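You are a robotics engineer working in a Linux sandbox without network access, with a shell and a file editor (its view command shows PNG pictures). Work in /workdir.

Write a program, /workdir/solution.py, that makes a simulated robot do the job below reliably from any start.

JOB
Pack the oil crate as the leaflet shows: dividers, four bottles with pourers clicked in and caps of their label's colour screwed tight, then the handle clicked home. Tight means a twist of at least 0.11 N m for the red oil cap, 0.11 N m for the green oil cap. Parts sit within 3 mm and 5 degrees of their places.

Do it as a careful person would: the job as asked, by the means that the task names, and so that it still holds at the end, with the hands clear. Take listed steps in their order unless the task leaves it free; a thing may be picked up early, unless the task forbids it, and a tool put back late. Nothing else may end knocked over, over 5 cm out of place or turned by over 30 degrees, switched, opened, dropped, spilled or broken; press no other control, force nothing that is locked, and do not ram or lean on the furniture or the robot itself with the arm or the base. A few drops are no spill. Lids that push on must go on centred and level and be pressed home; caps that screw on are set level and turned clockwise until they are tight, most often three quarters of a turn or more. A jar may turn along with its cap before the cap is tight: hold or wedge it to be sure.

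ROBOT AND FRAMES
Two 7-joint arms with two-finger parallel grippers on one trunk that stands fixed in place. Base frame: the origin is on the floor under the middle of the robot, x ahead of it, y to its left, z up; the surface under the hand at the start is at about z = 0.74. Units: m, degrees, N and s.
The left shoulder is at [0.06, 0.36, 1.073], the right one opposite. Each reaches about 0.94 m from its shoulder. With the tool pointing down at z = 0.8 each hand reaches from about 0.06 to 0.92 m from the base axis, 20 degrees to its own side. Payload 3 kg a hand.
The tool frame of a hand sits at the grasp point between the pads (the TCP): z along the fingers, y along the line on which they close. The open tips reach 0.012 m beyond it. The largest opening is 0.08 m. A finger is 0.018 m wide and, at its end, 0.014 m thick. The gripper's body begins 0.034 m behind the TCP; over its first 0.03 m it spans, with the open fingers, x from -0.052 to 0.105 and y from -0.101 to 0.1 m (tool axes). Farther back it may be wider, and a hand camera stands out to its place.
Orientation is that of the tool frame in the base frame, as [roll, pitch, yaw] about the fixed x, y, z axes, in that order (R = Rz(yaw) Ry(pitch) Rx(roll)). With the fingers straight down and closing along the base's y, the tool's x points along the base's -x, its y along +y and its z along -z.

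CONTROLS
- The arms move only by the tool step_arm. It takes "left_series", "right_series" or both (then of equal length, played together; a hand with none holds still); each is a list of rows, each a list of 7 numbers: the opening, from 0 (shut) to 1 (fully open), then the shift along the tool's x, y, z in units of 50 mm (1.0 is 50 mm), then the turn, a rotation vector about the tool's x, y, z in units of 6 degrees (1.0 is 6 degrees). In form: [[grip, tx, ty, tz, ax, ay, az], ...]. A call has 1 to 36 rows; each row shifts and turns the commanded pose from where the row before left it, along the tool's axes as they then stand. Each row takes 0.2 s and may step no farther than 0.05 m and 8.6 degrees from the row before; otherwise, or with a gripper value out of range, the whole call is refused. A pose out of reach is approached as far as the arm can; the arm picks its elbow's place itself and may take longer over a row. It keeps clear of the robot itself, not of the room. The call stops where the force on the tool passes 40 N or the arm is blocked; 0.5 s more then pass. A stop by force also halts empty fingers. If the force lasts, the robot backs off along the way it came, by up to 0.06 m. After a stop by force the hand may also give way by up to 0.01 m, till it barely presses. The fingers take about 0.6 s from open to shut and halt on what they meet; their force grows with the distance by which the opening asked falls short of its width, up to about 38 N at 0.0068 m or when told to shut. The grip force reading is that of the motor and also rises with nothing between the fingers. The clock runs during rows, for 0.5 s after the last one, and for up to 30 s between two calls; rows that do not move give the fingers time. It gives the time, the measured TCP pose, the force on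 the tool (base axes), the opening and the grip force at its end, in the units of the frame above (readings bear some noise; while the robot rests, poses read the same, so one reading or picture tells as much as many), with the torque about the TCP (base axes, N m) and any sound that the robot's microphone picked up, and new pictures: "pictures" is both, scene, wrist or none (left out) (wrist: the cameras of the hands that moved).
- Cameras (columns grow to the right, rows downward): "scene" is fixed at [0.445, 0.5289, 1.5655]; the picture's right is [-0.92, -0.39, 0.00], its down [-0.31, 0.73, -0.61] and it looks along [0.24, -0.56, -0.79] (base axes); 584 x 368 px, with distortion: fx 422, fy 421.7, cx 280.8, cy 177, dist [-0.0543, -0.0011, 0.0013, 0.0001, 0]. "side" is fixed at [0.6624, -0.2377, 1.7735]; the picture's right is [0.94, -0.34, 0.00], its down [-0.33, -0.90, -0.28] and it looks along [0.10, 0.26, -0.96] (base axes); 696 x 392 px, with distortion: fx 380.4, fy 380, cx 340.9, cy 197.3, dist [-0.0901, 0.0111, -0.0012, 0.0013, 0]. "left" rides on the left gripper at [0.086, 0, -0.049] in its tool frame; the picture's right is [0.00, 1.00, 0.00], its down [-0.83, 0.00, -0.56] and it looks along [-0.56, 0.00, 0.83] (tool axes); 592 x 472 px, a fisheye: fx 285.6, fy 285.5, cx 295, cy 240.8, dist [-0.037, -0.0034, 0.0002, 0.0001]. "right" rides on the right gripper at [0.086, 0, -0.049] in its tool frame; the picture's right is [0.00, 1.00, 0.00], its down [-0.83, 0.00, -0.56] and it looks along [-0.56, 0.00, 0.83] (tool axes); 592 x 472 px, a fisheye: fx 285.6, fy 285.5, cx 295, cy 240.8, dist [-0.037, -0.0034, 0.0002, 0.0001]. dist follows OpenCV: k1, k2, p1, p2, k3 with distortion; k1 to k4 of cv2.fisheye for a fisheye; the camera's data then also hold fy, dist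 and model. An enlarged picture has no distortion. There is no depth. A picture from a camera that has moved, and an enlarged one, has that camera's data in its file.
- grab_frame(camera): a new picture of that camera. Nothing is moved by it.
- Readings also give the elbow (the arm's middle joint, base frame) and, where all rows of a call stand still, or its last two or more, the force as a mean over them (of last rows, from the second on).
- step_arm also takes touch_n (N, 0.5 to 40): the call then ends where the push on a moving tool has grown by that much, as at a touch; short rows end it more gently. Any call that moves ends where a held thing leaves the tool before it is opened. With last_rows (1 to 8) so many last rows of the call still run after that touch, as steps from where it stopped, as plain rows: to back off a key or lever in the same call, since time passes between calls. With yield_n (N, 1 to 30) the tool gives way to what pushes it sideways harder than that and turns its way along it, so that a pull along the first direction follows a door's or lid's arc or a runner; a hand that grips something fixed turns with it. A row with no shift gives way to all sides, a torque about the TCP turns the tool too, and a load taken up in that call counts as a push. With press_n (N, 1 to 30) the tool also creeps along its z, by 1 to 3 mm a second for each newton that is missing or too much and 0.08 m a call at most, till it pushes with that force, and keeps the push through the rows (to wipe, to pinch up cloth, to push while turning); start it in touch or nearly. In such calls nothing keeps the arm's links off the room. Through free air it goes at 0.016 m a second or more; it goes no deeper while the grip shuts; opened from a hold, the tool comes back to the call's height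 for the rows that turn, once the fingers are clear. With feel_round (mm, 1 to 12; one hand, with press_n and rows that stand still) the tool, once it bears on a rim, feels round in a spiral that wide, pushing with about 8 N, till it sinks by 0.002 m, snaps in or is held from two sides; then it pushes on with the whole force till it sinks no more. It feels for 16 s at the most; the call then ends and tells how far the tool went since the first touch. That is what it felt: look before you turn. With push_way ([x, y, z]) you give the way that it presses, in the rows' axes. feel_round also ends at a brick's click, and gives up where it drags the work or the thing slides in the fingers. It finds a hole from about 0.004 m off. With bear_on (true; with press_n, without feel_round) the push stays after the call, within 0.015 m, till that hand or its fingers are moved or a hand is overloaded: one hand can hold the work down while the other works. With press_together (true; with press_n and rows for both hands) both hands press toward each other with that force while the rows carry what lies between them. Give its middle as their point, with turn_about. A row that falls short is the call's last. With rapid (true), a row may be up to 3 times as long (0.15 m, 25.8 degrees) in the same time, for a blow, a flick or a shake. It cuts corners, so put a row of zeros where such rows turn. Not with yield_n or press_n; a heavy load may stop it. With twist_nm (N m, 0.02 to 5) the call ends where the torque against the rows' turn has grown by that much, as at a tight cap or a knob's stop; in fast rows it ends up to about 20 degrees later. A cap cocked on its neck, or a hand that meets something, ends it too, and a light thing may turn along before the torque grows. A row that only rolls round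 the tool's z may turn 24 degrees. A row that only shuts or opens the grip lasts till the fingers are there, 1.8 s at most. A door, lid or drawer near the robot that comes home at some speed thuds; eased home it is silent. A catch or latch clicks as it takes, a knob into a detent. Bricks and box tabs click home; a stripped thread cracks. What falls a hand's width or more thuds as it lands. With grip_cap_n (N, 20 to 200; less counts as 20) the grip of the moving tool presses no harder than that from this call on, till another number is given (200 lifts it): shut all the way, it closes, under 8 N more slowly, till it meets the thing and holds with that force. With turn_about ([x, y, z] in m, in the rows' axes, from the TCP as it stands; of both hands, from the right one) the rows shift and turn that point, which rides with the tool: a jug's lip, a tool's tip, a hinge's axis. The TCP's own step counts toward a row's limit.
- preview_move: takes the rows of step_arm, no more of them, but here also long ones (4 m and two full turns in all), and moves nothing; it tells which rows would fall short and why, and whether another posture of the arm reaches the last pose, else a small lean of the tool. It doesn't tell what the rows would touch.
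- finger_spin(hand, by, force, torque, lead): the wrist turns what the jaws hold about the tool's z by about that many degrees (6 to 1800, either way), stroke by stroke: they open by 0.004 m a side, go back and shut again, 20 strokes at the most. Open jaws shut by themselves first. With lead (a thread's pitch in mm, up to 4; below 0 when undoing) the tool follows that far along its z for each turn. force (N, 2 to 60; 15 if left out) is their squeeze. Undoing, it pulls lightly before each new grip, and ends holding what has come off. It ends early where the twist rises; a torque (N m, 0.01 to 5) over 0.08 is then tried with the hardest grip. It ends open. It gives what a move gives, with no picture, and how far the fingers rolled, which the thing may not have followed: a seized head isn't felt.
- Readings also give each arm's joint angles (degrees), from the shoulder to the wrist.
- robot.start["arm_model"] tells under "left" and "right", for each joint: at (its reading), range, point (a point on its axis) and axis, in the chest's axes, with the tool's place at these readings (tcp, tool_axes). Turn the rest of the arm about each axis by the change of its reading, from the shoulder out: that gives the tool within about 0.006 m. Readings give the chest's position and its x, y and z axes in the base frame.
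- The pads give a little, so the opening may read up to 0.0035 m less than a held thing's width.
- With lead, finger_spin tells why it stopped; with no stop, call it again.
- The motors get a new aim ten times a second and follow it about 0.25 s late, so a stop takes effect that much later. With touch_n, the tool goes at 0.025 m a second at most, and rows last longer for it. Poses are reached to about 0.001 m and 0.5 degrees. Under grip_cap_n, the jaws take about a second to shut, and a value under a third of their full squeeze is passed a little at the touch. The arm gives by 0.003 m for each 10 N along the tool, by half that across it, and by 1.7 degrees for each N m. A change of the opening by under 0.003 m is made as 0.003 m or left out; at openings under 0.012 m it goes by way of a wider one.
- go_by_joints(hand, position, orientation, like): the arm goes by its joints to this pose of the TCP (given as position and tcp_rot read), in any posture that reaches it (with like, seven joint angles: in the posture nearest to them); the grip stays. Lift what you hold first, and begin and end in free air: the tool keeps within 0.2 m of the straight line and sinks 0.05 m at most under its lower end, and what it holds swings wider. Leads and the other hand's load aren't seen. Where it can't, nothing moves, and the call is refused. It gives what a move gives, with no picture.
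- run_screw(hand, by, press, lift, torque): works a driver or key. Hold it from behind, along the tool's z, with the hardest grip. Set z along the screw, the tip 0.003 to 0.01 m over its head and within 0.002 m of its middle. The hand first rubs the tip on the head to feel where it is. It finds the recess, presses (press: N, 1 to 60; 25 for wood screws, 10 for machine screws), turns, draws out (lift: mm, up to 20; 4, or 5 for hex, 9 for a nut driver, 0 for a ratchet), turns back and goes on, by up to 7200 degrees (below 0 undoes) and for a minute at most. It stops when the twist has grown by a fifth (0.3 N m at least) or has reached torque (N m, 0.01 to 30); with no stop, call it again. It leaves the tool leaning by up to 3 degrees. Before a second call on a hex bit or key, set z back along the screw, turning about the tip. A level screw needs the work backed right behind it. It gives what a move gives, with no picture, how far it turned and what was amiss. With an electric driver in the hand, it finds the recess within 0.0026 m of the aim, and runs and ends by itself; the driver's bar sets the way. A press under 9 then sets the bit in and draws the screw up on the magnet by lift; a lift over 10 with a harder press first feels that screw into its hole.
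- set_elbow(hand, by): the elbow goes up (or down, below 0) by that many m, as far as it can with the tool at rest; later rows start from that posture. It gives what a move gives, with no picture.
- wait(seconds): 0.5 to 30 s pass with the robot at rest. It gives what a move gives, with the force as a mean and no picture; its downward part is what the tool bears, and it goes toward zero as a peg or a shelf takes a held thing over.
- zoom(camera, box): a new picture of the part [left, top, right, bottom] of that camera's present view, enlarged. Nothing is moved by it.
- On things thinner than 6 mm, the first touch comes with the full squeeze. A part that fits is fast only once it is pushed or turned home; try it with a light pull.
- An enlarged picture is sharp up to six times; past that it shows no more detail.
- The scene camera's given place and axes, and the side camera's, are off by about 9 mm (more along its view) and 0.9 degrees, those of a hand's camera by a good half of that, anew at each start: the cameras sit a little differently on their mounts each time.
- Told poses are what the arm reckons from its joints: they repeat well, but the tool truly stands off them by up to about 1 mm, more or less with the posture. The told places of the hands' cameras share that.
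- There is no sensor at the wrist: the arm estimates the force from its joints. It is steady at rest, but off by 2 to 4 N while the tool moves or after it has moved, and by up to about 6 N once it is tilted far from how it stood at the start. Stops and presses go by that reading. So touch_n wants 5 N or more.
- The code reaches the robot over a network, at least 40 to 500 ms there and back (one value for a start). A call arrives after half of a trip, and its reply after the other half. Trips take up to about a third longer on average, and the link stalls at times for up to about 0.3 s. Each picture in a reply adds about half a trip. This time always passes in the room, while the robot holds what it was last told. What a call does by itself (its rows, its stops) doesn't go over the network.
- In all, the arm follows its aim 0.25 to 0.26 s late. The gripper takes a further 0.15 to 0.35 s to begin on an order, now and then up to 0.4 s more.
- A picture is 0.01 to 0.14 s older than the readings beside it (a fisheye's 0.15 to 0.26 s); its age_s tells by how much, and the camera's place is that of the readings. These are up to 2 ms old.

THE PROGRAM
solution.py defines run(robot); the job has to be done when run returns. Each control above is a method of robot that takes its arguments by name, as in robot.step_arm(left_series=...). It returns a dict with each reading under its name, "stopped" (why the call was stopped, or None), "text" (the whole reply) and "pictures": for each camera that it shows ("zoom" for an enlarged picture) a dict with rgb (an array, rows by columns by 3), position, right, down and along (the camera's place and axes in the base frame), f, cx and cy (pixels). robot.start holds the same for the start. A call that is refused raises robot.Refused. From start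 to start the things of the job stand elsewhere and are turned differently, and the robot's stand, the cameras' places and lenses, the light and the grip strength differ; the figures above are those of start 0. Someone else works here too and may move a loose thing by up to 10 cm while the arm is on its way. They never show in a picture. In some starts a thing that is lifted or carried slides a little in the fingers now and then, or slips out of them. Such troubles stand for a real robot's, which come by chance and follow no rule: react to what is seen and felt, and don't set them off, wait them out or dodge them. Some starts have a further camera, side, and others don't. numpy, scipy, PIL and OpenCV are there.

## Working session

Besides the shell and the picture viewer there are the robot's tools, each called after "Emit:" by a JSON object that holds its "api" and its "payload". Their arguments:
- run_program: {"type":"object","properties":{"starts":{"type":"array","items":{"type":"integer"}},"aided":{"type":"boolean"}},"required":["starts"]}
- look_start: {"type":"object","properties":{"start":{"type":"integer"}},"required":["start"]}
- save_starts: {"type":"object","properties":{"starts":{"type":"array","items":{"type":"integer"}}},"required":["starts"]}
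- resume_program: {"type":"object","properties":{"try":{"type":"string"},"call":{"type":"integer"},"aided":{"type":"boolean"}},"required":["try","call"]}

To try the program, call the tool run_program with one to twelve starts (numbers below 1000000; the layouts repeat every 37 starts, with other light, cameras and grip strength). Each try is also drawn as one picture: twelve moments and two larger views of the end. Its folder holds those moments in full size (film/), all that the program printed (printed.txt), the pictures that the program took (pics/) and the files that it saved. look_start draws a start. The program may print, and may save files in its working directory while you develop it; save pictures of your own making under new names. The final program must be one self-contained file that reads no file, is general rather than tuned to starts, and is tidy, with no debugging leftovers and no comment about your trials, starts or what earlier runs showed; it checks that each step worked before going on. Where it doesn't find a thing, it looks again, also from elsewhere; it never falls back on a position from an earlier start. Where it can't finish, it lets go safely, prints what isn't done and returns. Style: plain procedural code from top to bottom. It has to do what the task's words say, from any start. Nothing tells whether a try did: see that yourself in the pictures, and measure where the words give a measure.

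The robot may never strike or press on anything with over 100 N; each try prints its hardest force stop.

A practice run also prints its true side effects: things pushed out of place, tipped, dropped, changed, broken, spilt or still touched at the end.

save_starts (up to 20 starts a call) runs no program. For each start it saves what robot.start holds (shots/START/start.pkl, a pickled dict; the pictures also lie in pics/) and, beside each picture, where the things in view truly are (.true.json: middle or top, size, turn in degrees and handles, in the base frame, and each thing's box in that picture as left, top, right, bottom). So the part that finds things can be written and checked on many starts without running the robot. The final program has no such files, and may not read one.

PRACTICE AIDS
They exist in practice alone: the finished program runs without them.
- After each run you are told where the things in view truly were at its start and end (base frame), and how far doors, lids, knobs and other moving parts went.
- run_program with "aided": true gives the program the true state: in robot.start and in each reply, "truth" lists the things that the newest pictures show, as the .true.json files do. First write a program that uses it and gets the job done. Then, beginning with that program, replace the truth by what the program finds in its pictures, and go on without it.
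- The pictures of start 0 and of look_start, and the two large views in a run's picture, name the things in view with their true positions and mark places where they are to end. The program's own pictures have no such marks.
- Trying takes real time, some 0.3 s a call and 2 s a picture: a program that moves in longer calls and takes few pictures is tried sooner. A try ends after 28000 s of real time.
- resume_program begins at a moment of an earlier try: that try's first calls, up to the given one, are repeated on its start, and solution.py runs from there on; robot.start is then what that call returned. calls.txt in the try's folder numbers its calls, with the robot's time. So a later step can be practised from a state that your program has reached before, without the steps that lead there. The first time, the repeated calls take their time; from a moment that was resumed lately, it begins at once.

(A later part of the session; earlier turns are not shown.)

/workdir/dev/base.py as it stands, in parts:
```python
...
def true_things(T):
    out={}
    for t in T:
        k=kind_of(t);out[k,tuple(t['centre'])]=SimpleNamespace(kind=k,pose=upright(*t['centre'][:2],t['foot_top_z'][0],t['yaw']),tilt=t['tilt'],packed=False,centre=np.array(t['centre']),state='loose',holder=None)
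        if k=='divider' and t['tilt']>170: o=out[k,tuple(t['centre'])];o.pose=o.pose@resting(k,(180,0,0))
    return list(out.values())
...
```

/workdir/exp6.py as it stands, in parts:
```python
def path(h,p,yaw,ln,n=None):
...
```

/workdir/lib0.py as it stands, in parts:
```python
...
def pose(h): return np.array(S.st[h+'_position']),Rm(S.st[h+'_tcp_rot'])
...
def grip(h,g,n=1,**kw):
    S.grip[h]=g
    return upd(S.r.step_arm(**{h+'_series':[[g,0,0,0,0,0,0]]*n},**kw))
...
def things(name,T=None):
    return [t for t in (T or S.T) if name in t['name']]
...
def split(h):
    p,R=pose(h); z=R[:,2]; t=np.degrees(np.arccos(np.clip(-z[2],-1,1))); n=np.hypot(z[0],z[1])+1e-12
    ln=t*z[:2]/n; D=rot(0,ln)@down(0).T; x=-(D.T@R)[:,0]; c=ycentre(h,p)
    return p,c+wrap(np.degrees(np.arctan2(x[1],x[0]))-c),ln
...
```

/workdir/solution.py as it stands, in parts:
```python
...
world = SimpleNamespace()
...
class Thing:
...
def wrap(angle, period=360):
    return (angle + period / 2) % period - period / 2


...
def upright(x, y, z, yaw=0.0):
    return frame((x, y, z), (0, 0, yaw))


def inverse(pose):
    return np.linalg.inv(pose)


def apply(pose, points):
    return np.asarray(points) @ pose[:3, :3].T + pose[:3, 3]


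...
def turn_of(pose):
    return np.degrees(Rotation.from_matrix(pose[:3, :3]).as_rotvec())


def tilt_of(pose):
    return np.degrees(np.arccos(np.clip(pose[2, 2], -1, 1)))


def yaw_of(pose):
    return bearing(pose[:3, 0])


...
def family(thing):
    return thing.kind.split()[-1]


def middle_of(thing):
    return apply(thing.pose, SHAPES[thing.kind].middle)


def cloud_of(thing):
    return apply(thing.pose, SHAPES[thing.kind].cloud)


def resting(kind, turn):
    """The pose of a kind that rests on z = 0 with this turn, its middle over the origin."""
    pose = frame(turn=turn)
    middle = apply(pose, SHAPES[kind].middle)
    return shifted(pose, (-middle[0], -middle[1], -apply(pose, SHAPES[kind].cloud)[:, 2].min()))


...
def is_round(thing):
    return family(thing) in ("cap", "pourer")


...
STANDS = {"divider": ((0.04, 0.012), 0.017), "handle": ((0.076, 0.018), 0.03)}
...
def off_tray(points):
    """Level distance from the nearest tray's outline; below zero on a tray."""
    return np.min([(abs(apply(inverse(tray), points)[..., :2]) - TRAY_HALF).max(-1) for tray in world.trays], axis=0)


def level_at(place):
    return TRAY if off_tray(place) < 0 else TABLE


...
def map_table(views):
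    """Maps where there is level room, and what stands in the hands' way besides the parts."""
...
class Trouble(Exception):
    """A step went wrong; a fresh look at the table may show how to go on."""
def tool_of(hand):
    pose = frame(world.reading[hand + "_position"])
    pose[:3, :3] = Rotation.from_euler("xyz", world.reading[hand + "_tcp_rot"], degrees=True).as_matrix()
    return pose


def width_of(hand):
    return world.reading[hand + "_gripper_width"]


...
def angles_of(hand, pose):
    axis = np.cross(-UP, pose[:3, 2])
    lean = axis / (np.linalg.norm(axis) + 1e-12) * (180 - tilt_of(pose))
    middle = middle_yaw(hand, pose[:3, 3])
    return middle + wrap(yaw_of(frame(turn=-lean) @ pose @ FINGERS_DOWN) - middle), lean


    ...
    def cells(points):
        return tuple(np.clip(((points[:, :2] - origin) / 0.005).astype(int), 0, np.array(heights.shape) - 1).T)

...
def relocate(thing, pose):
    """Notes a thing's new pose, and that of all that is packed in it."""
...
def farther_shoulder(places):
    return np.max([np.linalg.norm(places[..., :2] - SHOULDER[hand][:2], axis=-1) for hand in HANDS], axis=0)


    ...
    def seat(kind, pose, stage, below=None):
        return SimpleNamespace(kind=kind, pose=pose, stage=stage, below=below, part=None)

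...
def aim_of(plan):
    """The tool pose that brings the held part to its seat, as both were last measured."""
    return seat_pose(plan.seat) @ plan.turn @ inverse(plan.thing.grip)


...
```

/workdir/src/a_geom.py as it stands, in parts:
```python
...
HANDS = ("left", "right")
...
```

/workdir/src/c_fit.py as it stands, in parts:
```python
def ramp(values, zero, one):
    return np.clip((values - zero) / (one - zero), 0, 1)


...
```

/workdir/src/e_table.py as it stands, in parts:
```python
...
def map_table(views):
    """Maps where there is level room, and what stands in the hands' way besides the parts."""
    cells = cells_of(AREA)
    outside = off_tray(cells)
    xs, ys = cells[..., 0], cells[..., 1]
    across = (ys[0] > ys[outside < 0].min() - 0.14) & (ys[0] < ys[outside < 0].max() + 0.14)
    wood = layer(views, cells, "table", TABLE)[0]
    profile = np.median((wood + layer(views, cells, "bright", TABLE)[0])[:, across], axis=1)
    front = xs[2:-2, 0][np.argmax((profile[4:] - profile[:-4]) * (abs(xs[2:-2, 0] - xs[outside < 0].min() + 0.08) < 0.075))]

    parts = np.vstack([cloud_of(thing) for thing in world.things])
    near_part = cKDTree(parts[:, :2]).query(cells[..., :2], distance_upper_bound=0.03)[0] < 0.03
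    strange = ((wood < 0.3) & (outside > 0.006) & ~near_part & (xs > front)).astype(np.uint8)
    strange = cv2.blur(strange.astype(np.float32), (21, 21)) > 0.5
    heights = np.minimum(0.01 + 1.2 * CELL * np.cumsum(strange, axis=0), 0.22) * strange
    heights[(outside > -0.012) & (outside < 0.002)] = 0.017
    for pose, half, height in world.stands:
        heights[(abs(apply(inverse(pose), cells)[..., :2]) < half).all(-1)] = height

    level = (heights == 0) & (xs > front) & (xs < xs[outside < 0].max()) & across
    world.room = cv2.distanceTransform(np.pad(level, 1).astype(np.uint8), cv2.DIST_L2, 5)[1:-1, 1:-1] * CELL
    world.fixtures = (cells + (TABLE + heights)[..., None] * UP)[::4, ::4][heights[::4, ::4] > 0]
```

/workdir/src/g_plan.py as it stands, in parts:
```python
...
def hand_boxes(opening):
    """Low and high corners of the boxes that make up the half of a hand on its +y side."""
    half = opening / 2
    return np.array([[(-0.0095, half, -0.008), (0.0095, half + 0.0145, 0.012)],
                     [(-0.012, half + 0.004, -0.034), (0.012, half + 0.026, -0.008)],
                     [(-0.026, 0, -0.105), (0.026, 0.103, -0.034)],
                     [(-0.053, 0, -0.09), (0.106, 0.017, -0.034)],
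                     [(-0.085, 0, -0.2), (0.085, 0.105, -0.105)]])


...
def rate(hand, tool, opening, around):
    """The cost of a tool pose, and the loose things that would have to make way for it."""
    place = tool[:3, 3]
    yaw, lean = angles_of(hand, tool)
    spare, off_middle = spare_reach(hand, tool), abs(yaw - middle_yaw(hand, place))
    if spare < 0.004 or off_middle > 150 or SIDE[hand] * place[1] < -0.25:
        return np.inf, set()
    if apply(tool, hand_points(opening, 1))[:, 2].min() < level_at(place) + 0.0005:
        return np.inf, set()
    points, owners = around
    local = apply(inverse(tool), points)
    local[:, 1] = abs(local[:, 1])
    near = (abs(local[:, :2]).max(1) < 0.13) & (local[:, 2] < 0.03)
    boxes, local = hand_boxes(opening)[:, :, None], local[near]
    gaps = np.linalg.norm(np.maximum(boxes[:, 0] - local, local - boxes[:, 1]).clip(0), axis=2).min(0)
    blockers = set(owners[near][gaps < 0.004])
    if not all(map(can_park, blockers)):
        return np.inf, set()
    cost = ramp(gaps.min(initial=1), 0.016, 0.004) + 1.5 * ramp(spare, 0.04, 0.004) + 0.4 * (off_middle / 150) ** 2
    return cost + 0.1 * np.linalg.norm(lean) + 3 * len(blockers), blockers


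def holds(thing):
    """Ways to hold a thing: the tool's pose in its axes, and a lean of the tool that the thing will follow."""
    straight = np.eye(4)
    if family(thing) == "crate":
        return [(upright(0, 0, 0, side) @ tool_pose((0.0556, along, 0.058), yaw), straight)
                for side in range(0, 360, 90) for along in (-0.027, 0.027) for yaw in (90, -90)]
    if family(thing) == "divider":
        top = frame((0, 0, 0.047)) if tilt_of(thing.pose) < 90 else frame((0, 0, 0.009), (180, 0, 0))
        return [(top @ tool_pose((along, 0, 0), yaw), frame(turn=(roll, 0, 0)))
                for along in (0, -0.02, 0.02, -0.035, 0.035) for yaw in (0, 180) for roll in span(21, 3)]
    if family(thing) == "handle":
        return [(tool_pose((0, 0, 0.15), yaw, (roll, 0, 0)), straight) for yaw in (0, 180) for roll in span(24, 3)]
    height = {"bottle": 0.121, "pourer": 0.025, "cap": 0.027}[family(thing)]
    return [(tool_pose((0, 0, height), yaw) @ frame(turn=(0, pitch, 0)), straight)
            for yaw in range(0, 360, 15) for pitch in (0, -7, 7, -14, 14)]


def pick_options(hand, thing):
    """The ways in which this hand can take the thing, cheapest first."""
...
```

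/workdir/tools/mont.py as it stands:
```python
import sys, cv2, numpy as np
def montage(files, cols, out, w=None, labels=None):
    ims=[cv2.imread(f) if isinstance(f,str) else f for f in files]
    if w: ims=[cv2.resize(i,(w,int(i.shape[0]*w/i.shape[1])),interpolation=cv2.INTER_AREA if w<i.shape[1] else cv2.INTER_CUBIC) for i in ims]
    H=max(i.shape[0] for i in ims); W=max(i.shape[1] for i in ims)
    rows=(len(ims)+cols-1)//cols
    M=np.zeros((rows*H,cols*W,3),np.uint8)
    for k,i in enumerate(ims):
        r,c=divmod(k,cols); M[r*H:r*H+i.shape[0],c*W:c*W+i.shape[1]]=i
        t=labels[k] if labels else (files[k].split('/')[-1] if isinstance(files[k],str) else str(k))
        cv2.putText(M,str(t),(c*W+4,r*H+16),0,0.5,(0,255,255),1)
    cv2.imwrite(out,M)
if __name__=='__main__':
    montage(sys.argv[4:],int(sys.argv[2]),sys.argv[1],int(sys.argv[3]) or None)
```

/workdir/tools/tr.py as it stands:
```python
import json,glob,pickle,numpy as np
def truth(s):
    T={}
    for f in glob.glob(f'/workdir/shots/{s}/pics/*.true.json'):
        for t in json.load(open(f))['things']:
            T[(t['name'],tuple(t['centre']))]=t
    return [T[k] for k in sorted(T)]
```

```bash
cd /workdir; cat > dev/hook.py <<'E'
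# ======== dev hook ========
import pickle,copy,time,traceback,base64
np.set_printoptions(linewidth=220,suppress=True,precision=2)
DEV=SimpleNamespace(n=0,truth={},fits=[],stop=globals().get('STOP_STAGE',9),last=None,t0=time.process_time(),aided=False,events=[])
KINDS={'oil gift crate':'crate','slotted divider':'divider','sesame oil bottle':'red bottle','perilla oil bottle':'green bottle','oil pourer':'pourer','red oil cap':'red cap','green oil cap':'green cap','crate handle':'handle'}
def log(*a):
    with open('log.txt','a') as f: print('%d %.0fs'%(DEV.n,world.reading.get('clock',0)),*a,file=f)
def extra(r): return [l[:110] for l in r['text'].split('\n') if not l.startswith(('clock','left_','right_','chest','left joints','right joints','left ','right '))]
def nearest_truth(kind,p):
    c=[t for t in (DEV.last or []) if KINDS.get(t['name'])==kind]
    return min(c,key=lambda t:np.linalg.norm(t['centre']-p)) if c else None
def err(thing):
    t=nearest_truth(thing.kind,middle_of(thing))
    if not t: return ''
    return 'err %s yaw %.1f tilt %.1f/%s'%(((middle_of(thing)-t['centre'])*1e3).round(1),0 if is_round(thing) else wrap(yaw_of(thing.pose)-t['yaw'],180),tilt_of(thing.pose),t['tilt'])
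class Spy:
    def __init__(s,r): s.r=r;s.start=r.start;s.Refused=r.Refused
    def __getattr__(s,name):
        def f(**k):
            r=getattr(s.r,name)(**k);DEV.n+=1
            if r.get('pictures'):
                for c,p in r['pictures'].items(): p['ref']=(DEV.n,c)
                if 'truth' in r and name!='zoom': DEV.last=r['truth']
            if name!='preview_move':
                h='left' if 'left_series' in k or k.get('hand')=='left' else 'right'
                e=extra(r);o={a:b for a,b in k.items() if 'series' not in a and a not in('pictures','camera','box')}
                if (e or o) and h+'_position' in r: world.reading['clock']=r['clock'];log('   ',h[0],name if name!='step_arm' else '',o,r[h+'_position'],r[h+'_tcp_rot'],'F',r[h+'_wrist_force'],'w',r[h+'_gripper_width'],[x.replace('the force on the tool changed by as much as was asked','TOUCH').split('; the commanded')[0] for x in e])
            return r
        return f
_make_view=make_view
def make_view(hand,picture,place,width):
    v=_make_view(hand,picture,place,width);v.ref=(picture.get('ref'),hand,list(place),width);return v
def snapshot(): return copy.deepcopy({k:(v if k!='things' else v) for k,v in vars(world).items() if k not in('robot','reading')})
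def plain(o,memo):
    if id(o) in memo: return memo[id(o)]
    if isinstance(o,(Thing,SimpleNamespace)):
        n=memo[id(o)]=SimpleNamespace();n.__dict__.update({k:plain(v,memo) for k,v in vars(o).items()});n.is_thing=isinstance(o,Thing);return n
    if isinstance(o,list): return [plain(x,memo) for x in o]
    if isinstance(o,dict): return {k:plain(v,memo) for k,v in o.items()}
    return o.copy() if isinstance(o,(np.ndarray,set)) else o
def unplain(o,memo):
    if id(o) in memo: return memo[id(o)]
    if isinstance(o,SimpleNamespace):
        n=memo[id(o)]=Thing(None,None) if o.is_thing else SimpleNamespace();n.__dict__.update({k:unplain(v,memo) for k,v in vars(o).items() if k!='is_thing'});return n
    if isinstance(o,list): return [unplain(x,memo) for x in o]
    if isinstance(o,dict): return {k:unplain(v,memo) for k,v in o.items()}
    return o
def state(light=False): return plain({k:v for k,v in vars(world).items() if k not in(('robot','reading','room','fixtures') if light else ('robot','reading'))},{})
_fit_pose=fit_pose
def fit_pose(thing,views,ranges,spreads,pivot=None):
    r=_fit_pose(thing,views,ranges,spreads,pivot);DEV.q=r[1:]
    if thing in world.things and len(views)<=2:
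        with open('fits.pkl','ab') as f: pickle.dump(dict(n=DEV.n,world=state(True),i=world.things.index(thing),views=[v.ref for v in views],args=(ranges,spreads,pivot),result=r,truth=DEV.last),f)
    return r
_locate=locate
def locate(thing,views,*a,**k):
    p=thing.pose.copy();DEV.q=(0,0);ok=_locate(thing,views,*a,**k)
    if len(views)<=2 or not ok: log('  locate',thing.kind,ok,'q %.2f n %d'%DEV.q,'moved',((thing.pose[:3,3]-p[:3,3])*1e3).round(1),err(thing))
    return ok
_measure_grip=measure_grip
def measure_grip(thing,views):
    g=thing.grip.copy();ok=_measure_grip(thing,views);c=thing.grip@inverse(g)
    log('  grip',thing.kind,ok,'q %.2f n %d'%DEV.q,'change',(c[:3,3]*1e3).round(1),turn_of(c).round(1),err(thing));return ok
_take=take
def take(plan):
    y,l=angles_of(plan.hand,plan.pick);y2,l2=angles_of(plan.hand,plan.put)
    log('TAKE',plan.hand,plan.thing.kind,plan.pick[:3,3].round(3).tolist(),'yaw %.0f lean %.0f'%(y,np.linalg.norm(l)),'->',getattr(plan,'seat',None) and 'seat' or 'table',plan.put[:3,3].round(3).tolist(),'yaw %.0f lean %.0f cost %.1f'%(y2,np.linalg.norm(l2),plan.cost))
    _take(plan);log('  width',width_of(plan.hand))
_height=height_over_seat
def height_over_seat(plan):
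    h=_height(plan);log('  over seat %.1f'%(h*1e3),'aside',((inverse(aim_of(plan))@tool_of(plan.hand))[:2,3]*1e3).round(1));return h
_stock=take_stock
def take_stock(views):
    m=_stock(views);log('STOCK missing',m,[(t.kind,middle_of(t).round(3).tolist(),round(tilt_of(t.pose))) for t in world.things if not t.seat and (5<tilt_of(t.pose)<175 or abs(cloud_of(t)[:,2].min()-level_at(middle_of(t)))>.002)]);return m
_Tinit=Trouble.__init__
def _ti(s,m): _Tinit(s,m);log('TROUBLE',m)
Trouble.__init__=_ti
class Stop(BaseException): pass
_work_on=work_on
def work_on(seats):
    pickle.dump(state(),open('state%04d.pkl'%DEV.n,'wb'));log('STATE stage',seats[0].stage,'cpu %.0f'%(time.process_time()-DEV.t0))
    if seats[0].stage>=DEV.stop: raise Stop()
    _work_on(seats)
_begin=begin
def begin(robot):
    _begin(robot)
    if globals().get('RESUME'):
        DEV.n=RESUME[0];vars(world).update(unplain(pickle.loads(base64.b64decode(RESUME[1])),{}))
        real=look_over_table;g=globals()
        def once(): g['look_over_table']=real
        if not globals().get('RELOOK'): g['look_over_table']=once
def verdict(robot):
    T={}
    for c in ('scene','side','left','right'):
        try: r=robot.grab_frame(camera=c)
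        except Exception: continue
        for t in r.get('truth',[]): T[t['name'],tuple(t['centre'])]=t
    T=list(T.values());C=[t for t in T if t['name']=='oil gift crate']
    if not C: return
    back=inverse(upright(*C[0]['centre'][:2],.74,C[0]['yaw']));out=[]
    Z={'divider':36,'bottle':72,'pourer':138.5,'cap':139,'handle':116}
    for t in T:
        k=KINDS.get(t['name'],t['name']);f=k.split()[-1]
        if f not in Z: continue
        p=apply(back,t['centre'])*1e3;e=np.r_[abs(p[:2])-(27.25 if f in('bottle','pourer','cap') else 0),p[2]-Z[f]]
        y=0 if f in('cap','pourer') else wrap(t['yaw']-C[0]['yaw'],90 if f=='divider' else 180)
        if abs(e).max()>2.4 or abs(y)>3.5 or 2.5<t['tilt']<177.5: out.append('%s %s y%.0f t%s'%(k,e.round(0),y,t['tilt']) if abs(e).max()<25 else k+' OUT')
    log('VERDICT',len(T),out);print('VERDICT',len(T),out if len(out)<5 else len(out))
_run=run
def run(robot):
    robot=Spy(robot);DEV.last=robot.start.get('truth')
    try: _run(robot)
    except Stop: pass
    except Exception: log(traceback.format_exc());print(traceback.format_exc()[-600:])
    if 'truth' in robot.start: verdict(robot)
E
cat > build.py <<'E'
"""build.py [dev] [stop=N] [resume=TRY:CALL] [relook] [extra files...]: concatenates src/*.py (and dev files) into solution.py"""
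import glob,sys,base64
text=''.join(open(f).read() for f in sorted(glob.glob('/workdir/src/[a-z]_*.py')))
for a in sys.argv[1:]:
    if a.startswith('stop='): text+='\nSTOP_STAGE=%s\n'%a[5:]
    if a=='relook': text+='\nRELOOK=True\n'
    if a.startswith('resume='):
        t,n=a[7:].split(':');text+='\nRESUME=(%d,%r)\n'%(int(n),base64.b64encode(open('/workdir/runs/%s/state%04d.pkl'%(t,int(n)),'rb').read()))
if 'dev' in sys.argv: text+='\n\n'+open('/workdir/dev/hook.py').read()
for f in sys.argv[1:]:
    if f.endswith('.py'): text+='\n\n'+open(f).read()
open('/workdir/solution.py','w').write(text)
compile(text,'solution.py','exec');print(len(text.split('\n')),'lines')
E
cat > dev/t5.py <<'E'
from base import *
# offline planning over all layouts, from the truth
sys.path.insert(0,'/workdir/tools');from tr import truth
def fake_world(s):
    begin(SimpleNamespace(start={}))
    T=truth(s);world.things=[]
    for t in true_things(T):
        th=Thing(t.kind,t.pose)
        if 10<t.tilt<170: th.pose=upright(*t.centre[:2],.74,180)@resting(t.kind,(0,112,0))
        world.things.append(th)
    world.crate=[t for t in world.things if t.kind=='crate'][0]
    D=sorted([t for t in world.things if t.kind=='divider'],key=lambda t:t.pose[0,3]);H=[t for t in world.things if t.kind=='handle'][0]
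    world.trays=[D[0].pose@upright(0,-.07,-.005,90),H.pose@upright(0,-.105,-.005,90)]
    X=round((D[0].pose[0,3]-.695+.012)/.05-.25)*.05+.695
    world.stands=[(t.pose.copy(),*STANDS[t.kind]) for t in world.things if t.kind in STANDS]
    g=globals();import base
    def fake_layer(views,cells,tint,h):
        w=((cells[...,0]>X-.275)&(off_tray(cells)>0)).astype(np.float32)
        w[(cells[...,0]>X+.11)&(abs(cells[...,1]-D[0].pose[1,3]+.23)<.21)]=0
        return w,w
    base.layer=fake_layer;map_table([])
import base
def f_take(plan): 
    y,l=angles_of(plan.hand,plan.pick);ACT.append(plan.hand[0]+':'+(plan.thing.kind[0]+family(plan.thing)[:3])+('/%d'%np.linalg.norm(l) if np.linalg.norm(l)>1 else ''));world.busy={plan.hand}
def f_down(plan): relocate(plan.thing,plan.target);ACT[-1]='PARK-'+ACT[-1]+('(%.3f)'%farther_shoulder(plan.target[:3,3]) if plan.thing is world.crate else '')
def f_pack(plan): f_take(plan);plan.thing.pose=plan.target;plan.thing.seat=plan.seat;plan.seat.part=plan.thing
base.take=f_take;base.set_down=f_down;base.pack=f_pack
if __name__=='__main__':
  for s in map(int,sys.argv[1:]):
    fake_world(s);ACT=[];t0=time.time();r0=farther_shoulder(world.crate.pose[:3,3])
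    try:
        for i in range(40):
            e=[x for x in world.seats if not x.part]
            if not e: break
            work_on([x for x in e if x.stage==e[0].stage])
    except Trouble as t: ACT.append('TROUBLE '+str(t))
    print(s,'%.0fs %.3f'%(time.time()-t0,r0),' '.join(a for a in ACT if '/' in a or 'PARK' in a or 'TROU' in a))
E
cd dev; timeout 500 python t5.py 0 1 2 3 4 6
```

```text
0 8s 0.798 PARK-l:ccra(0.728) PARK-l:gbot l:ddiv/11 PARK-l:rbot l:ddiv/17 r:hhan/8
1 10s 0.817 PARK-l:ccra(0.729) PARK-l:rbot l:ddiv/8 PARK-l:gbot l:ddiv/17 r:rcap/13 r:hhan/5
2 7s 0.762 PARK-l:ccra(0.729) PARK-l:rbot l:ddiv/5 TROUBLE no way is found to pack a pourer
3 14s 0.728 PARK-l:gbot
4 13s 0.701 PARK-l:rbot
6 6s 0.858 PARK-r:ccra(0.733) PARK-l:rbot l:ddiv/14 TROUBLE no way is found to pack a pourer
```

```bash
cd /workdir/dev; (timeout 550 python t5.py $(seq 7 21) > /tmp/o1 2>&1 &); timeout 550 python t5.py $(seq 22 36); sleep 5; cat /tmp/o1; python -c "
import sys; sys.path.insert(0,'../tools')
from tr import *
for s in range(37): print(s,[(t['name'],t['centre'],t['tilt'],t['yaw']) for t in truth(s) if 3<t['tilt']<177],end='; ')"
```

```text
22 12s 0.821 PARK-r:ccra(0.728) PARK-l:rbot l:ddiv/2 r:gcap/6
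23 6s 0.802 PARK-l:ccra(0.727) PARK-l:gbot l:ddiv/5 l:ddiv/17 TROUBLE no way is found to pack a pourer
24 9s 0.711 l:ddiv/2 l:rcap/6 r:rcap/6 TROUBLE no way is found to pack a green cap
25 8s 0.786 PARK-l:ccra(0.730) PARK-l:gbot r:rbot/6 r:ppou/6 TROUBLE no way is found to pack a pourer
26 9s 0.802 PARK-r:ccra(0.729) PARK-l:rbot l:ddiv/2 l:ddiv/5 r:rcap/6 TROUBLE no way is found to pack a green cap
27 5s 0.757 PARK-l:ccra(0.729) TROUBLE no way is found to pack a pourer
28 6s 0.851 PARK-r:rcap/13 PARK-r:ccra(0.723) l:ddiv/8 PARK-l:rbot l:ddiv/17 TROUBLE no way is found to pack a pourer
29 8s 0.863 PARK-r:ccra(0.727) PARK-l:rbot l:ddiv/8 l:ddiv/17 r:rcap/13 TROUBLE no way is found to pack a red cap
30 5s 0.797 PARK-l:ccra(0.727) PARK-l:gbot l:ddiv/14 l:ddiv/17 TROUBLE no way is found to pack a pourer
31 8s 0.896 PARK-r:ccra(0.731) PARK-l:rbot l:ddiv/14 l:ddiv/17 r:hhan/2
32 12s 0.729 PARK-l:gbot l:gbot/6 l:gcap/6 l:rcap/13
33 9s 0.683 r:rcap/13 TROUBLE no way is found to pack a red cap
34 6s 0.827 PARK-r:ccra(0.726) PARK-l:gbot l:ddiv/2 TROUBLE no way is found to pack a pourer
35 8s 0.866 PARK-r:ccra(0.729) l:ddiv/8 PARK-l:rbot l:ddiv/17 r:ppou/6 l:gcap/13 TROUBLE no way is found to pack a red cap
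36 10s 0.852 PARK-r:ccra(0.727) l:ddiv/2 r:rbot/6 r:rcap/6
0 []; 1 []; 2 []; 3 []; 4 []; 5 []; 6 [('oil pourer', [0.537, -0.022, 0.75], 112, -138.0)]; 7 []; 8 []; 9 []; 10 [('oil pourer', [0.531, 0.145, 0.75], 112, -95.0)]; 11 []; 12 []; 13 []; 14 []; 15 []; 16 []; 17 []; 18 [('oil pourer', [0.623, 0.4, 0.75], 112, 12.0)]; 19 []; 20 []; 21 []; 22 []; 23 []; 24 []; 25 [('oil pourer', [0.523, 0.017, 0.75], 112, -125.0)]; 26 []; 27 [('oil pourer', [0.637, 0.348, 0.75], 112, -1.0)]; 28 []; 29 []; 30 []; 31 []; 32 []; 33 []; 34 []; 35 []; 36 []; 
```

```bash
cd /workdir; cat /tmp/o1; sed -i 's/\[(-0.085, 0, -0.2), (0.085, 0.105, -0.105)\]/[(-0.05, 0, -0.2), (0.05, 0.105, -0.105)]/' src/g_plan.py; cd dev; python - <<'E'
s=open('t5.py').read()
s=s.replace('''    except Trouble as t: ACT.append('TROUBLE '+str(t))''','''    except Trouble as t:
        ACT.append('TROUBLE '+str(t))
        for th in world.things:
            if not th.seat and th.kind in [x.kind for x in e if x.stage==e[0].stage]: ACT.append('/%s %s rel %s opts %s'%(th.kind,th.pose[:3,3],apply(inverse(world.crate.pose),th.pose[:3,3]),[len(pick_options(h,th)) for h in HANDS]))''')
open('t5.py','w').write(s)
E
(timeout 550 python t5.py 2 23 24 26 28 > /tmp/o1 2>&1 &);timeout 550 python t5.py 29 30 33 34 35; sleep 8; cat /tmp/o1
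```

```text
7 10s 0.773 PARK-l:ccra(0.724) PARK-l:rbot l:ddiv/2 TROUBLE no way is found to pack a red cap
8 12s 0.802 PARK-l:ccra(0.728) l:ddiv/2 TROUBLE no way is found to pack a red cap
9 10s 0.800 PARK-l:ccra(0.725) PARK-l:rbot l:ddiv/2 l:ddiv/8 TROUBLE no way is found to pack a green cap
10 7s 0.835 PARK-r:ccra(0.729) PARK-l:rbot l:ddiv/8 r:ppou/13 TROUBLE no way is found to pack a pourer
11 12s 0.859 PARK-l:rcap PARK-r:ccra(0.717) PARK-l:gbot l:ddiv/11 l:ddiv/20 r:rcap/6 l:rcap/6 TROUBLE no way is found to pack a green cap
12 6s 0.748 l:ddiv/8 PARK-l:gbot l:ddiv/17 r:ppou/6 TROUBLE no way is found to pack a pourer
13 11s 0.764 PARK-l:ccra(0.728)
14 13s 0.832 PARK-r:ccra(0.730) PARK-l:gbot l:ddiv/2
15 13s 0.775 PARK-r:ccra(0.728) PARK-l:gbot r:rcap/13
16 14s 0.873 PARK-r:ccra(0.728) PARK-l:gbot l:ddiv/2 r:ppou/13 l:ppou/13
17 10s 0.855 PARK-r:ppou/13 PARK-r:ccra(0.729) PARK-l:rbot l:ddiv/5 l:ddiv/5 r:ppou/6 TROUBLE no way is found to pack a pourer
18 7s 0.803 PARK-l:ccra(0.727) l:ddiv/5 TROUBLE no way is found to pack a pourer
19 14s 0.710 PARK-l:gbot
20 7s 0.677 TROUBLE no way is found to pack a pourer
21 8s 0.732 PARK-l:gbot l:ddiv/2 TROUBLE no way is found to pack a pourer
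29 11s 0.863 PARK-r:ccra(0.727) PARK-l:rbot l:ddiv/14 l:ddiv/17 r:rcap/13 TROUBLE no way is found to pack a red cap /red cap [0.603 0.075 0.74 ] rel [-0.149 -0.045  0.   ] opts [0, 0]
30 7s 0.797 PARK-l:ccra(0.727) PARK-l:gbot l:ddiv/11 l:ddiv/17 TROUBLE no way is found to pack a pourer /pourer [0.606 0.092 0.74 ] rel [ 0.135 -0.     0.   ] opts [0, 0]
33 12s 0.683 r:rcap/13 TROUBLE no way is found to pack a red cap /red cap [0.504 0.198 0.745] rel [0.201 0.137 0.005] opts [0, 0]
34 8s 0.827 PARK-r:ccra(0.726) PARK-l:gbot l:ddiv/11 TROUBLE no way is found to pack a pourer /pourer [0.664 0.306 0.745] rel [ 0.27  -0.201  0.005] opts [0, 0]
35 11s 0.866 PARK-r:ccra(0.729) l:ddiv/14 l:ddiv/20 r:ppou/6 l:gcap/13 TROUBLE no way is found to pack a red cap /red cap [ 0.66  -0.297  0.745] rel [-0.218 -0.011  0.005] opts [0, 0] /red cap [0.663 0.037 0.745] rel [ 0.116 -0.026  0.005] opts [0, 0]
2 7s 0.762 PARK-l:ccra(0.729) PARK-l:rbot l:ddiv/5 TROUBLE no way is found to pack a pourer /pourer [0.584 0.316 0.745] rel [-0.346 -0.006  0.005] opts [0, 0]
23 8s 0.802 PARK-l:ccra(0.727) PARK-l:gbot l:ddiv/5 l:ddiv/17 TROUBLE no way is found to pack a pourer /pourer [0.609 0.097 0.74 ] rel [-0.008 -0.134  0.   ] opts [0, 0]
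24 11s 0.711 l:ddiv/2 l:rcap/6
26 12s 0.802 PARK-r:ccra(0.729) PARK-l:rbot l:ddiv/2 l:ddiv/14 r:rcap/6 TROUBLE no way is found to pack a green cap /green cap [0.625 0.238 0.745] rel [-0.234  0.237  0.005] opts [0, 0]
28 8s 0.851 PARK-r:rcap/13 PARK-r:ccra(0.723) l:ddiv/8 PARK-l:rbot l:ddiv/17 TROUBLE no way is found to pack a pourer /pourer [0.639 0.25  0.745] rel [0.267 0.112 0.005] opts [0, 0]
```

```bash
cd /workdir; python - <<'E'
g=open('src/g_plan.py').read()
old=g[g.index("    blockers = set(owners[near][gaps < 0.004])"):g.index("def holds(thing)")]
new='''    blockers = set(filter(can_park, set(owners[near][gaps < 0.004])))
    gap = gaps[[owner not in blockers for owner in owners[near]] if blockers else ...].min(initial=1)
    if gap < 0.001:
        return np.inf, set()
    cost = ramp(gap, 0.016, 0.004) + 6 * ramp(gap, 0.004, 0.001) + 1.5 * ramp(spare, 0.03, 0.004) + 0.4 * (off_middle / 150) ** 2
    return cost + 0.15 * np.linalg.norm(lean) + 3 * len(blockers), blockers


'''
g=g.replace(old,new);open('src/g_plan.py','w').write(g)
e=open('src/e_table.py').read()
e=e.replace("(outside < 0.002)] = 0.017","(outside < 0.002)] = 0.012");open('src/e_table.py','w').write(e)
E
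python build.py dev stop=3
```

```text
1586 lines
```

Emit:
{"api": "run_program", "payload": {"starts": [0,31,4,20], "aided": true}}

```text
start 0: the program ran to its end; ended at 291 s after 140 calls; force stops 0; side effects: none; picture: runs/017_start0/film.png
truly, at the start (base frame, m): oil gift crate middle [0.769, 0.006, 0.773], turned 13.0 degrees; slotted divider middle [0.845, 0.235, 0.773], turned -90.0 degrees; slotted divider middle [0.89, 0.235, 0.773], turned -90.0 degrees; sesame oil bottle middle [0.794, 0.297, 0.809], turned -57.0 degrees; sesame oil bottle middle [0.782, -0.293, 0.809], turned -61.0 degrees; perilla oil bottle middle [0.796, 0.209, 0.809], turned 26.0 degrees; perilla oil bottle middle [0.768, -0.216, 0.809], turned -88.0 degrees; oil pourer middle [0.697, 0.311, 0.756], turned 63.0 degrees; red oil cap middle [0.731, 0.143, 0.76], turned -2.0 degrees; oil pourer middle [0.669, -0.283, 0.756], turned 30.0 degrees; red oil cap middle [0.687, -0.187, 0.76], turned 29.0 degrees; oil pourer middle [0.606, 0.212, 0.751], turned 109.0 degrees; green oil cap middle [0.647, 0.305, 0.76], turned -5.0 degrees; oil pourer middle [0.698, -0.24, 0.756], turned -88.0 degrees; green oil cap middle [0.696, -0.347, 0.76], turned 168.0 degrees; crate handle middle [0.879, -0.263, 0.825], turned -88.0 degrees
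truly, at the end (base frame, m): oil gift crate middle [0.69, 0.005, 0.773], turned 13.0 degrees; slotted divider middle [0.69, 0.005, 0.776], turned -167.0 degrees; slotted divider middle [0.689, 0.005, 0.776], turned -77.0 degrees; sesame oil bottle middle [0.709, 0.037, 0.812], turned 13.0 degrees; sesame oil bottle middle [0.657, 0.026, 0.812], turned 13.0 degrees; perilla oil bottle middle [0.669, -0.027, 0.812], turned 13.0 degrees; perilla oil bottle middle [0.723, -0.016, 0.812], turned -167.0 degrees; oil pourer middle [0.704, 0.31, 0.756], turned 62.0 degrees; red oil cap middle [0.736, 0.143, 0.76], turned -1.0 degrees; oil pourer middle [0.669, -0.283, 0.756], turned 30.0 degrees; red oil cap middle [0.687, -0.188, 0.76], turned 29.0 degrees; oil pourer middle [0.606, 0.212, 0.751], turned 109.0 degrees; green oil cap middle [0.656, 0.305, 0.76], turned -8.0 degrees; oil pourer middle [0.698, -0.24, 0.756], turned -88.0 degrees; green oil cap middle [0.696, -0.347, 0.76], turned 168.0 degrees; crate handle middle [0.879, -0.263, 0.825], turned -88.0 degrees
VERDICT 16 9

start 31: the program ran to its end; ended at 252 s after 83 calls; force stops 0; side effects: none; picture: runs/017_start31/film.png
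truly, at the start (base frame, m): oil gift crate middle [0.804, -0.139, 0.773], turned -129.0 degrees; slotted divider middle [0.845, 0.135, 0.773], turned -90.0 degrees; slotted divider middle [0.89, 0.135, 0.773], turned -90.0 degrees; sesame oil bottle middle [0.81, 0.23, 0.809], turned -95.0 degrees; sesame oil bottle middle [0.77, -0.433, 0.809], turned 97.0 degrees; perilla oil bottle middle [0.79, 0.042, 0.809], turned -132.0 degrees; perilla oil bottle middle [0.759, -0.356, 0.809], turned -95.0 degrees; oil pourer middle [0.717, 0.2, 0.756], turned 49.0 degrees; red oil cap middle [0.641, 0.139, 0.76], turned -6.0 degrees; oil pourer middle [0.683, -0.428, 0.756], turned -95.0 degrees; red oil cap middle [0.668, -0.229, 0.755], turned 148.0 degrees; oil pourer middle [0.678, 0.055, 0.756], turned -37.0 degrees; green oil cap middle [0.648, 0.244, 0.76], turned 71.0 degrees; oil pourer middle [0.665, -0.361, 0.756], turned 141.0 degrees; green oil cap middle [0.703, -0.504, 0.76], turned 122.0 degrees; crate handle middle [0.865, -0.415, 0.825], turned -95.0 degrees
truly, at the end (base frame, m): oil gift crate middle [0.644, -0.079, 0.773], turned -99.0 degrees; slotted divider middle [0.644, -0.079, 0.776], turned -99.0 degrees; slotted divider middle [0.903, 0.126, 0.773], turned -91.0 degrees; sesame oil bottle middle [0.763, 0.301, 0.804], turned -88.0 degrees; sesame oil bottle middle [0.77, -0.433, 0.809], turned 97.0 degrees; perilla oil bottle middle [0.797, 0.042, 0.809], turned -133.0 degrees; perilla oil bottle middle [0.759, -0.356, 0.809], turned -95.0 degrees; oil pourer middle [0.727, 0.247, 0.756], turned -34.0 degrees; red oil cap middle [0.664, 0.144, 0.76], turned -17.0 degrees; oil pourer middle [0.683, -0.428, 0.756], turned -95.0 degrees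; red oil cap middle [0.668, -0.229, 0.755], turned 148.0 degrees; oil pourer middle [0.685, 0.056, 0.756], turned -38.0 degrees; green oil cap middle [0.82, 0.075, 0.76], turned 130.0 degrees; oil pourer middle [0.665, -0.361, 0.756], turned 141.0 degrees; green oil cap middle [0.703, -0.504, 0.76], turned 122.0 degrees; crate handle middle [0.865, -0.415, 0.825], turned -95.0 degrees
Trouble: the divider isn't where it was.
Trouble: no way is found to pack a divider.
Trouble: no way is found to pack a divider.
Trouble: no way is found to pack a divider.
Not done: divider, green bottle, red bottle, green bottle, red bottle, pourer, pourer, pourer, pourer, green cap, red cap, green cap, red cap, handle.
VERDICT 16 14

start 4: the program ran to its end; ended at 282 s after 128 calls; force stops 0; side effects: none; picture: runs/017_start4/film.png
truly, at the start (base frame, m): oil gift crate middle [0.633, 0.044, 0.773], turned 124.0 degrees; slotted divider middle [0.695, 0.285, 0.773], turned -90.0 degrees; slotted divider middle [0.74, 0.285, 0.773], turned -90.0 degrees; sesame oil bottle middle [0.646, 0.31, 0.809], turned 94.0 degrees; sesame oil bottle middle [0.603, -0.271, 0.809], turned -91.0 degrees; perilla oil bottle middle [0.588, 0.21, 0.809], turned -28.0 degrees; perilla oil bottle middle [0.618, -0.14, 0.809], turned 92.0 degrees; oil pourer middle [0.539, 0.432, 0.751], turned -157.0 degrees; red oil cap middle [0.516, 0.223, 0.76], turned -102.0 degrees; oil pourer middle [0.533, -0.247, 0.756], turned -91.0 degrees; red oil cap middle [0.511, -0.177, 0.76], turned -134.0 degrees; oil pourer middle [0.452, 0.236, 0.751], turned 53.0 degrees; green oil cap middle [0.505, 0.33, 0.76], turned 169.0 degrees; oil pourer middle [0.564, -0.181,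 0.756], turned 153.0 degrees; green oil cap middle [0.472, -0.363, 0.755], turned -43.0 degrees; crate handle middle [0.714, -0.224, 0.825], turned -91.0 degrees
truly, at the end (base frame, m): oil gift crate middle [0.634, 0.045, 0.773], turned 124.0 degrees; slotted divider middle [0.634, 0.046, 0.776], turned -56.0 degrees; slotted divider middle [0.634, 0.045, 0.776], turned -146.0 degrees; sesame oil bottle middle [0.597, 0.052, 0.812], turned 125.0 degrees; sesame oil bottle middle [0.628, 0.009, 0.812], turned -56.0 degrees; perilla oil bottle middle [0.671, 0.038, 0.812], turned -56.0 degrees; perilla oil bottle middle [0.641, 0.084, 0.812], turned 125.0 degrees; oil pourer middle [0.539, 0.432, 0.751], turned -157.0 degrees; red oil cap middle [0.516, 0.223, 0.76], turned -102.0 degrees; oil pourer middle [0.533, -0.247, 0.756], turned -91.0 degrees; red oil cap middle [0.511, -0.177, 0.76], turned -134.0 degrees; oil pourer middle [0.452, 0.236, 0.751], turned 53.0 degrees; green oil cap middle [0.505, 0.33, 0.76], turned 169.0 degrees; oil pourer middle [0.564, -0.181, 0.756], turned 153.0 degrees; green oil cap middle [0.472, -0.363, 0.755], turned -43.0 degrees; crate handle middle [0.714, -0.224, 0.825], turned -91.0 degrees
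VERDICT 16 9

start 20: the program ran to its end; ended at 299 s after 127 calls; force stops 0; side effects: none; picture: runs/017_start20/film.png
truly, at the start (base frame, m): oil gift crate middle [0.611, 0.033, 0.773], turned -73.0 degrees; slotted divider middle [0.745, 0.285, 0.773], turned -90.0 degrees; slotted divider middle [0.79, 0.285, 0.773], turned -90.0 degrees; sesame oil bottle middle [0.668, 0.378, 0.809], turned -88.0 degrees; sesame oil bottle middle [0.592, -0.256, 0.809], turned 147.0 degrees; perilla oil bottle middle [0.676, 0.26, 0.809], turned 145.0 degrees; perilla oil bottle middle [0.662, -0.129, 0.809], turned -98.0 degrees; oil pourer middle [0.6, 0.313, 0.756], turned -90.0 degrees; red oil cap middle [0.582, 0.179, 0.76], turned -50.0 degrees; oil pourer middle [0.677, -0.224, 0.756], turned -104.0 degrees; red oil cap middle [0.57, -0.14, 0.76], turned -90.0 degrees; oil pourer middle [0.544, 0.25, 0.756], turned -147.0 degrees; green oil cap middle [0.503, 0.326, 0.755], turned 65.0 degrees; oil pourer middle [0.578, -0.198, 0.756], turned 103.0 degrees; green oil cap middle [0.665, -0.332, 0.76], turned -120.0 degrees; crate handle middle [0.78, -0.225, 0.825], turned -90.0 degrees
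truly, at the end (base frame, m): oil gift crate middle [0.612, 0.032, 0.773], turned -73.0 degrees; slotted divider middle [0.612, 0.028, 0.811], turned -73.0 degrees; slotted divider middle [0.79, 0.285, 0.773], turned -90.0 degrees; sesame oil bottle middle [0.668, 0.378, 0.809], turned -88.0 degrees; sesame oil bottle middle [0.592, -0.256, 0.809], turned 147.0 degrees; perilla oil bottle middle [0.676, 0.26, 0.809], turned 145.0 degrees; perilla oil bottle middle [0.662, -0.129, 0.809], turned -98.0 degrees; oil pourer middle [0.6, 0.313, 0.756], turned -90.0 degrees; red oil cap middle [0.582, 0.179, 0.76], turned -50.0 degrees; oil pourer middle [0.677, -0.224, 0.756], turned -104.0 degrees; red oil cap middle [0.57, -0.14, 0.76], turned -90.0 degrees; oil pourer middle [0.544, 0.25, 0.756], turned -147.0 degrees; green oil cap middle [0.503, 0.326, 0.755], turned 65.0 degrees; oil pourer middle [0.578, -0.198, 0.756], turned 103.0 degrees; green oil cap middle [0.665, -0.332, 0.76], turned -120.0 degrees; crate handle middle [0.78, -0.225, 0.825], turned -90.0 degrees
Trouble: the divider won't go in.
Trouble: no way is found to pack a divider.
Trouble: no way is found to pack a divider.
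Trouble: no way is found to pack a divider.
Not done: divider, divider, green bottle, red bottle, green bottle, red bottle, pourer, pourer, pourer, pourer, green cap, red cap, green cap, red cap, handle.
VERDICT 16 15
```

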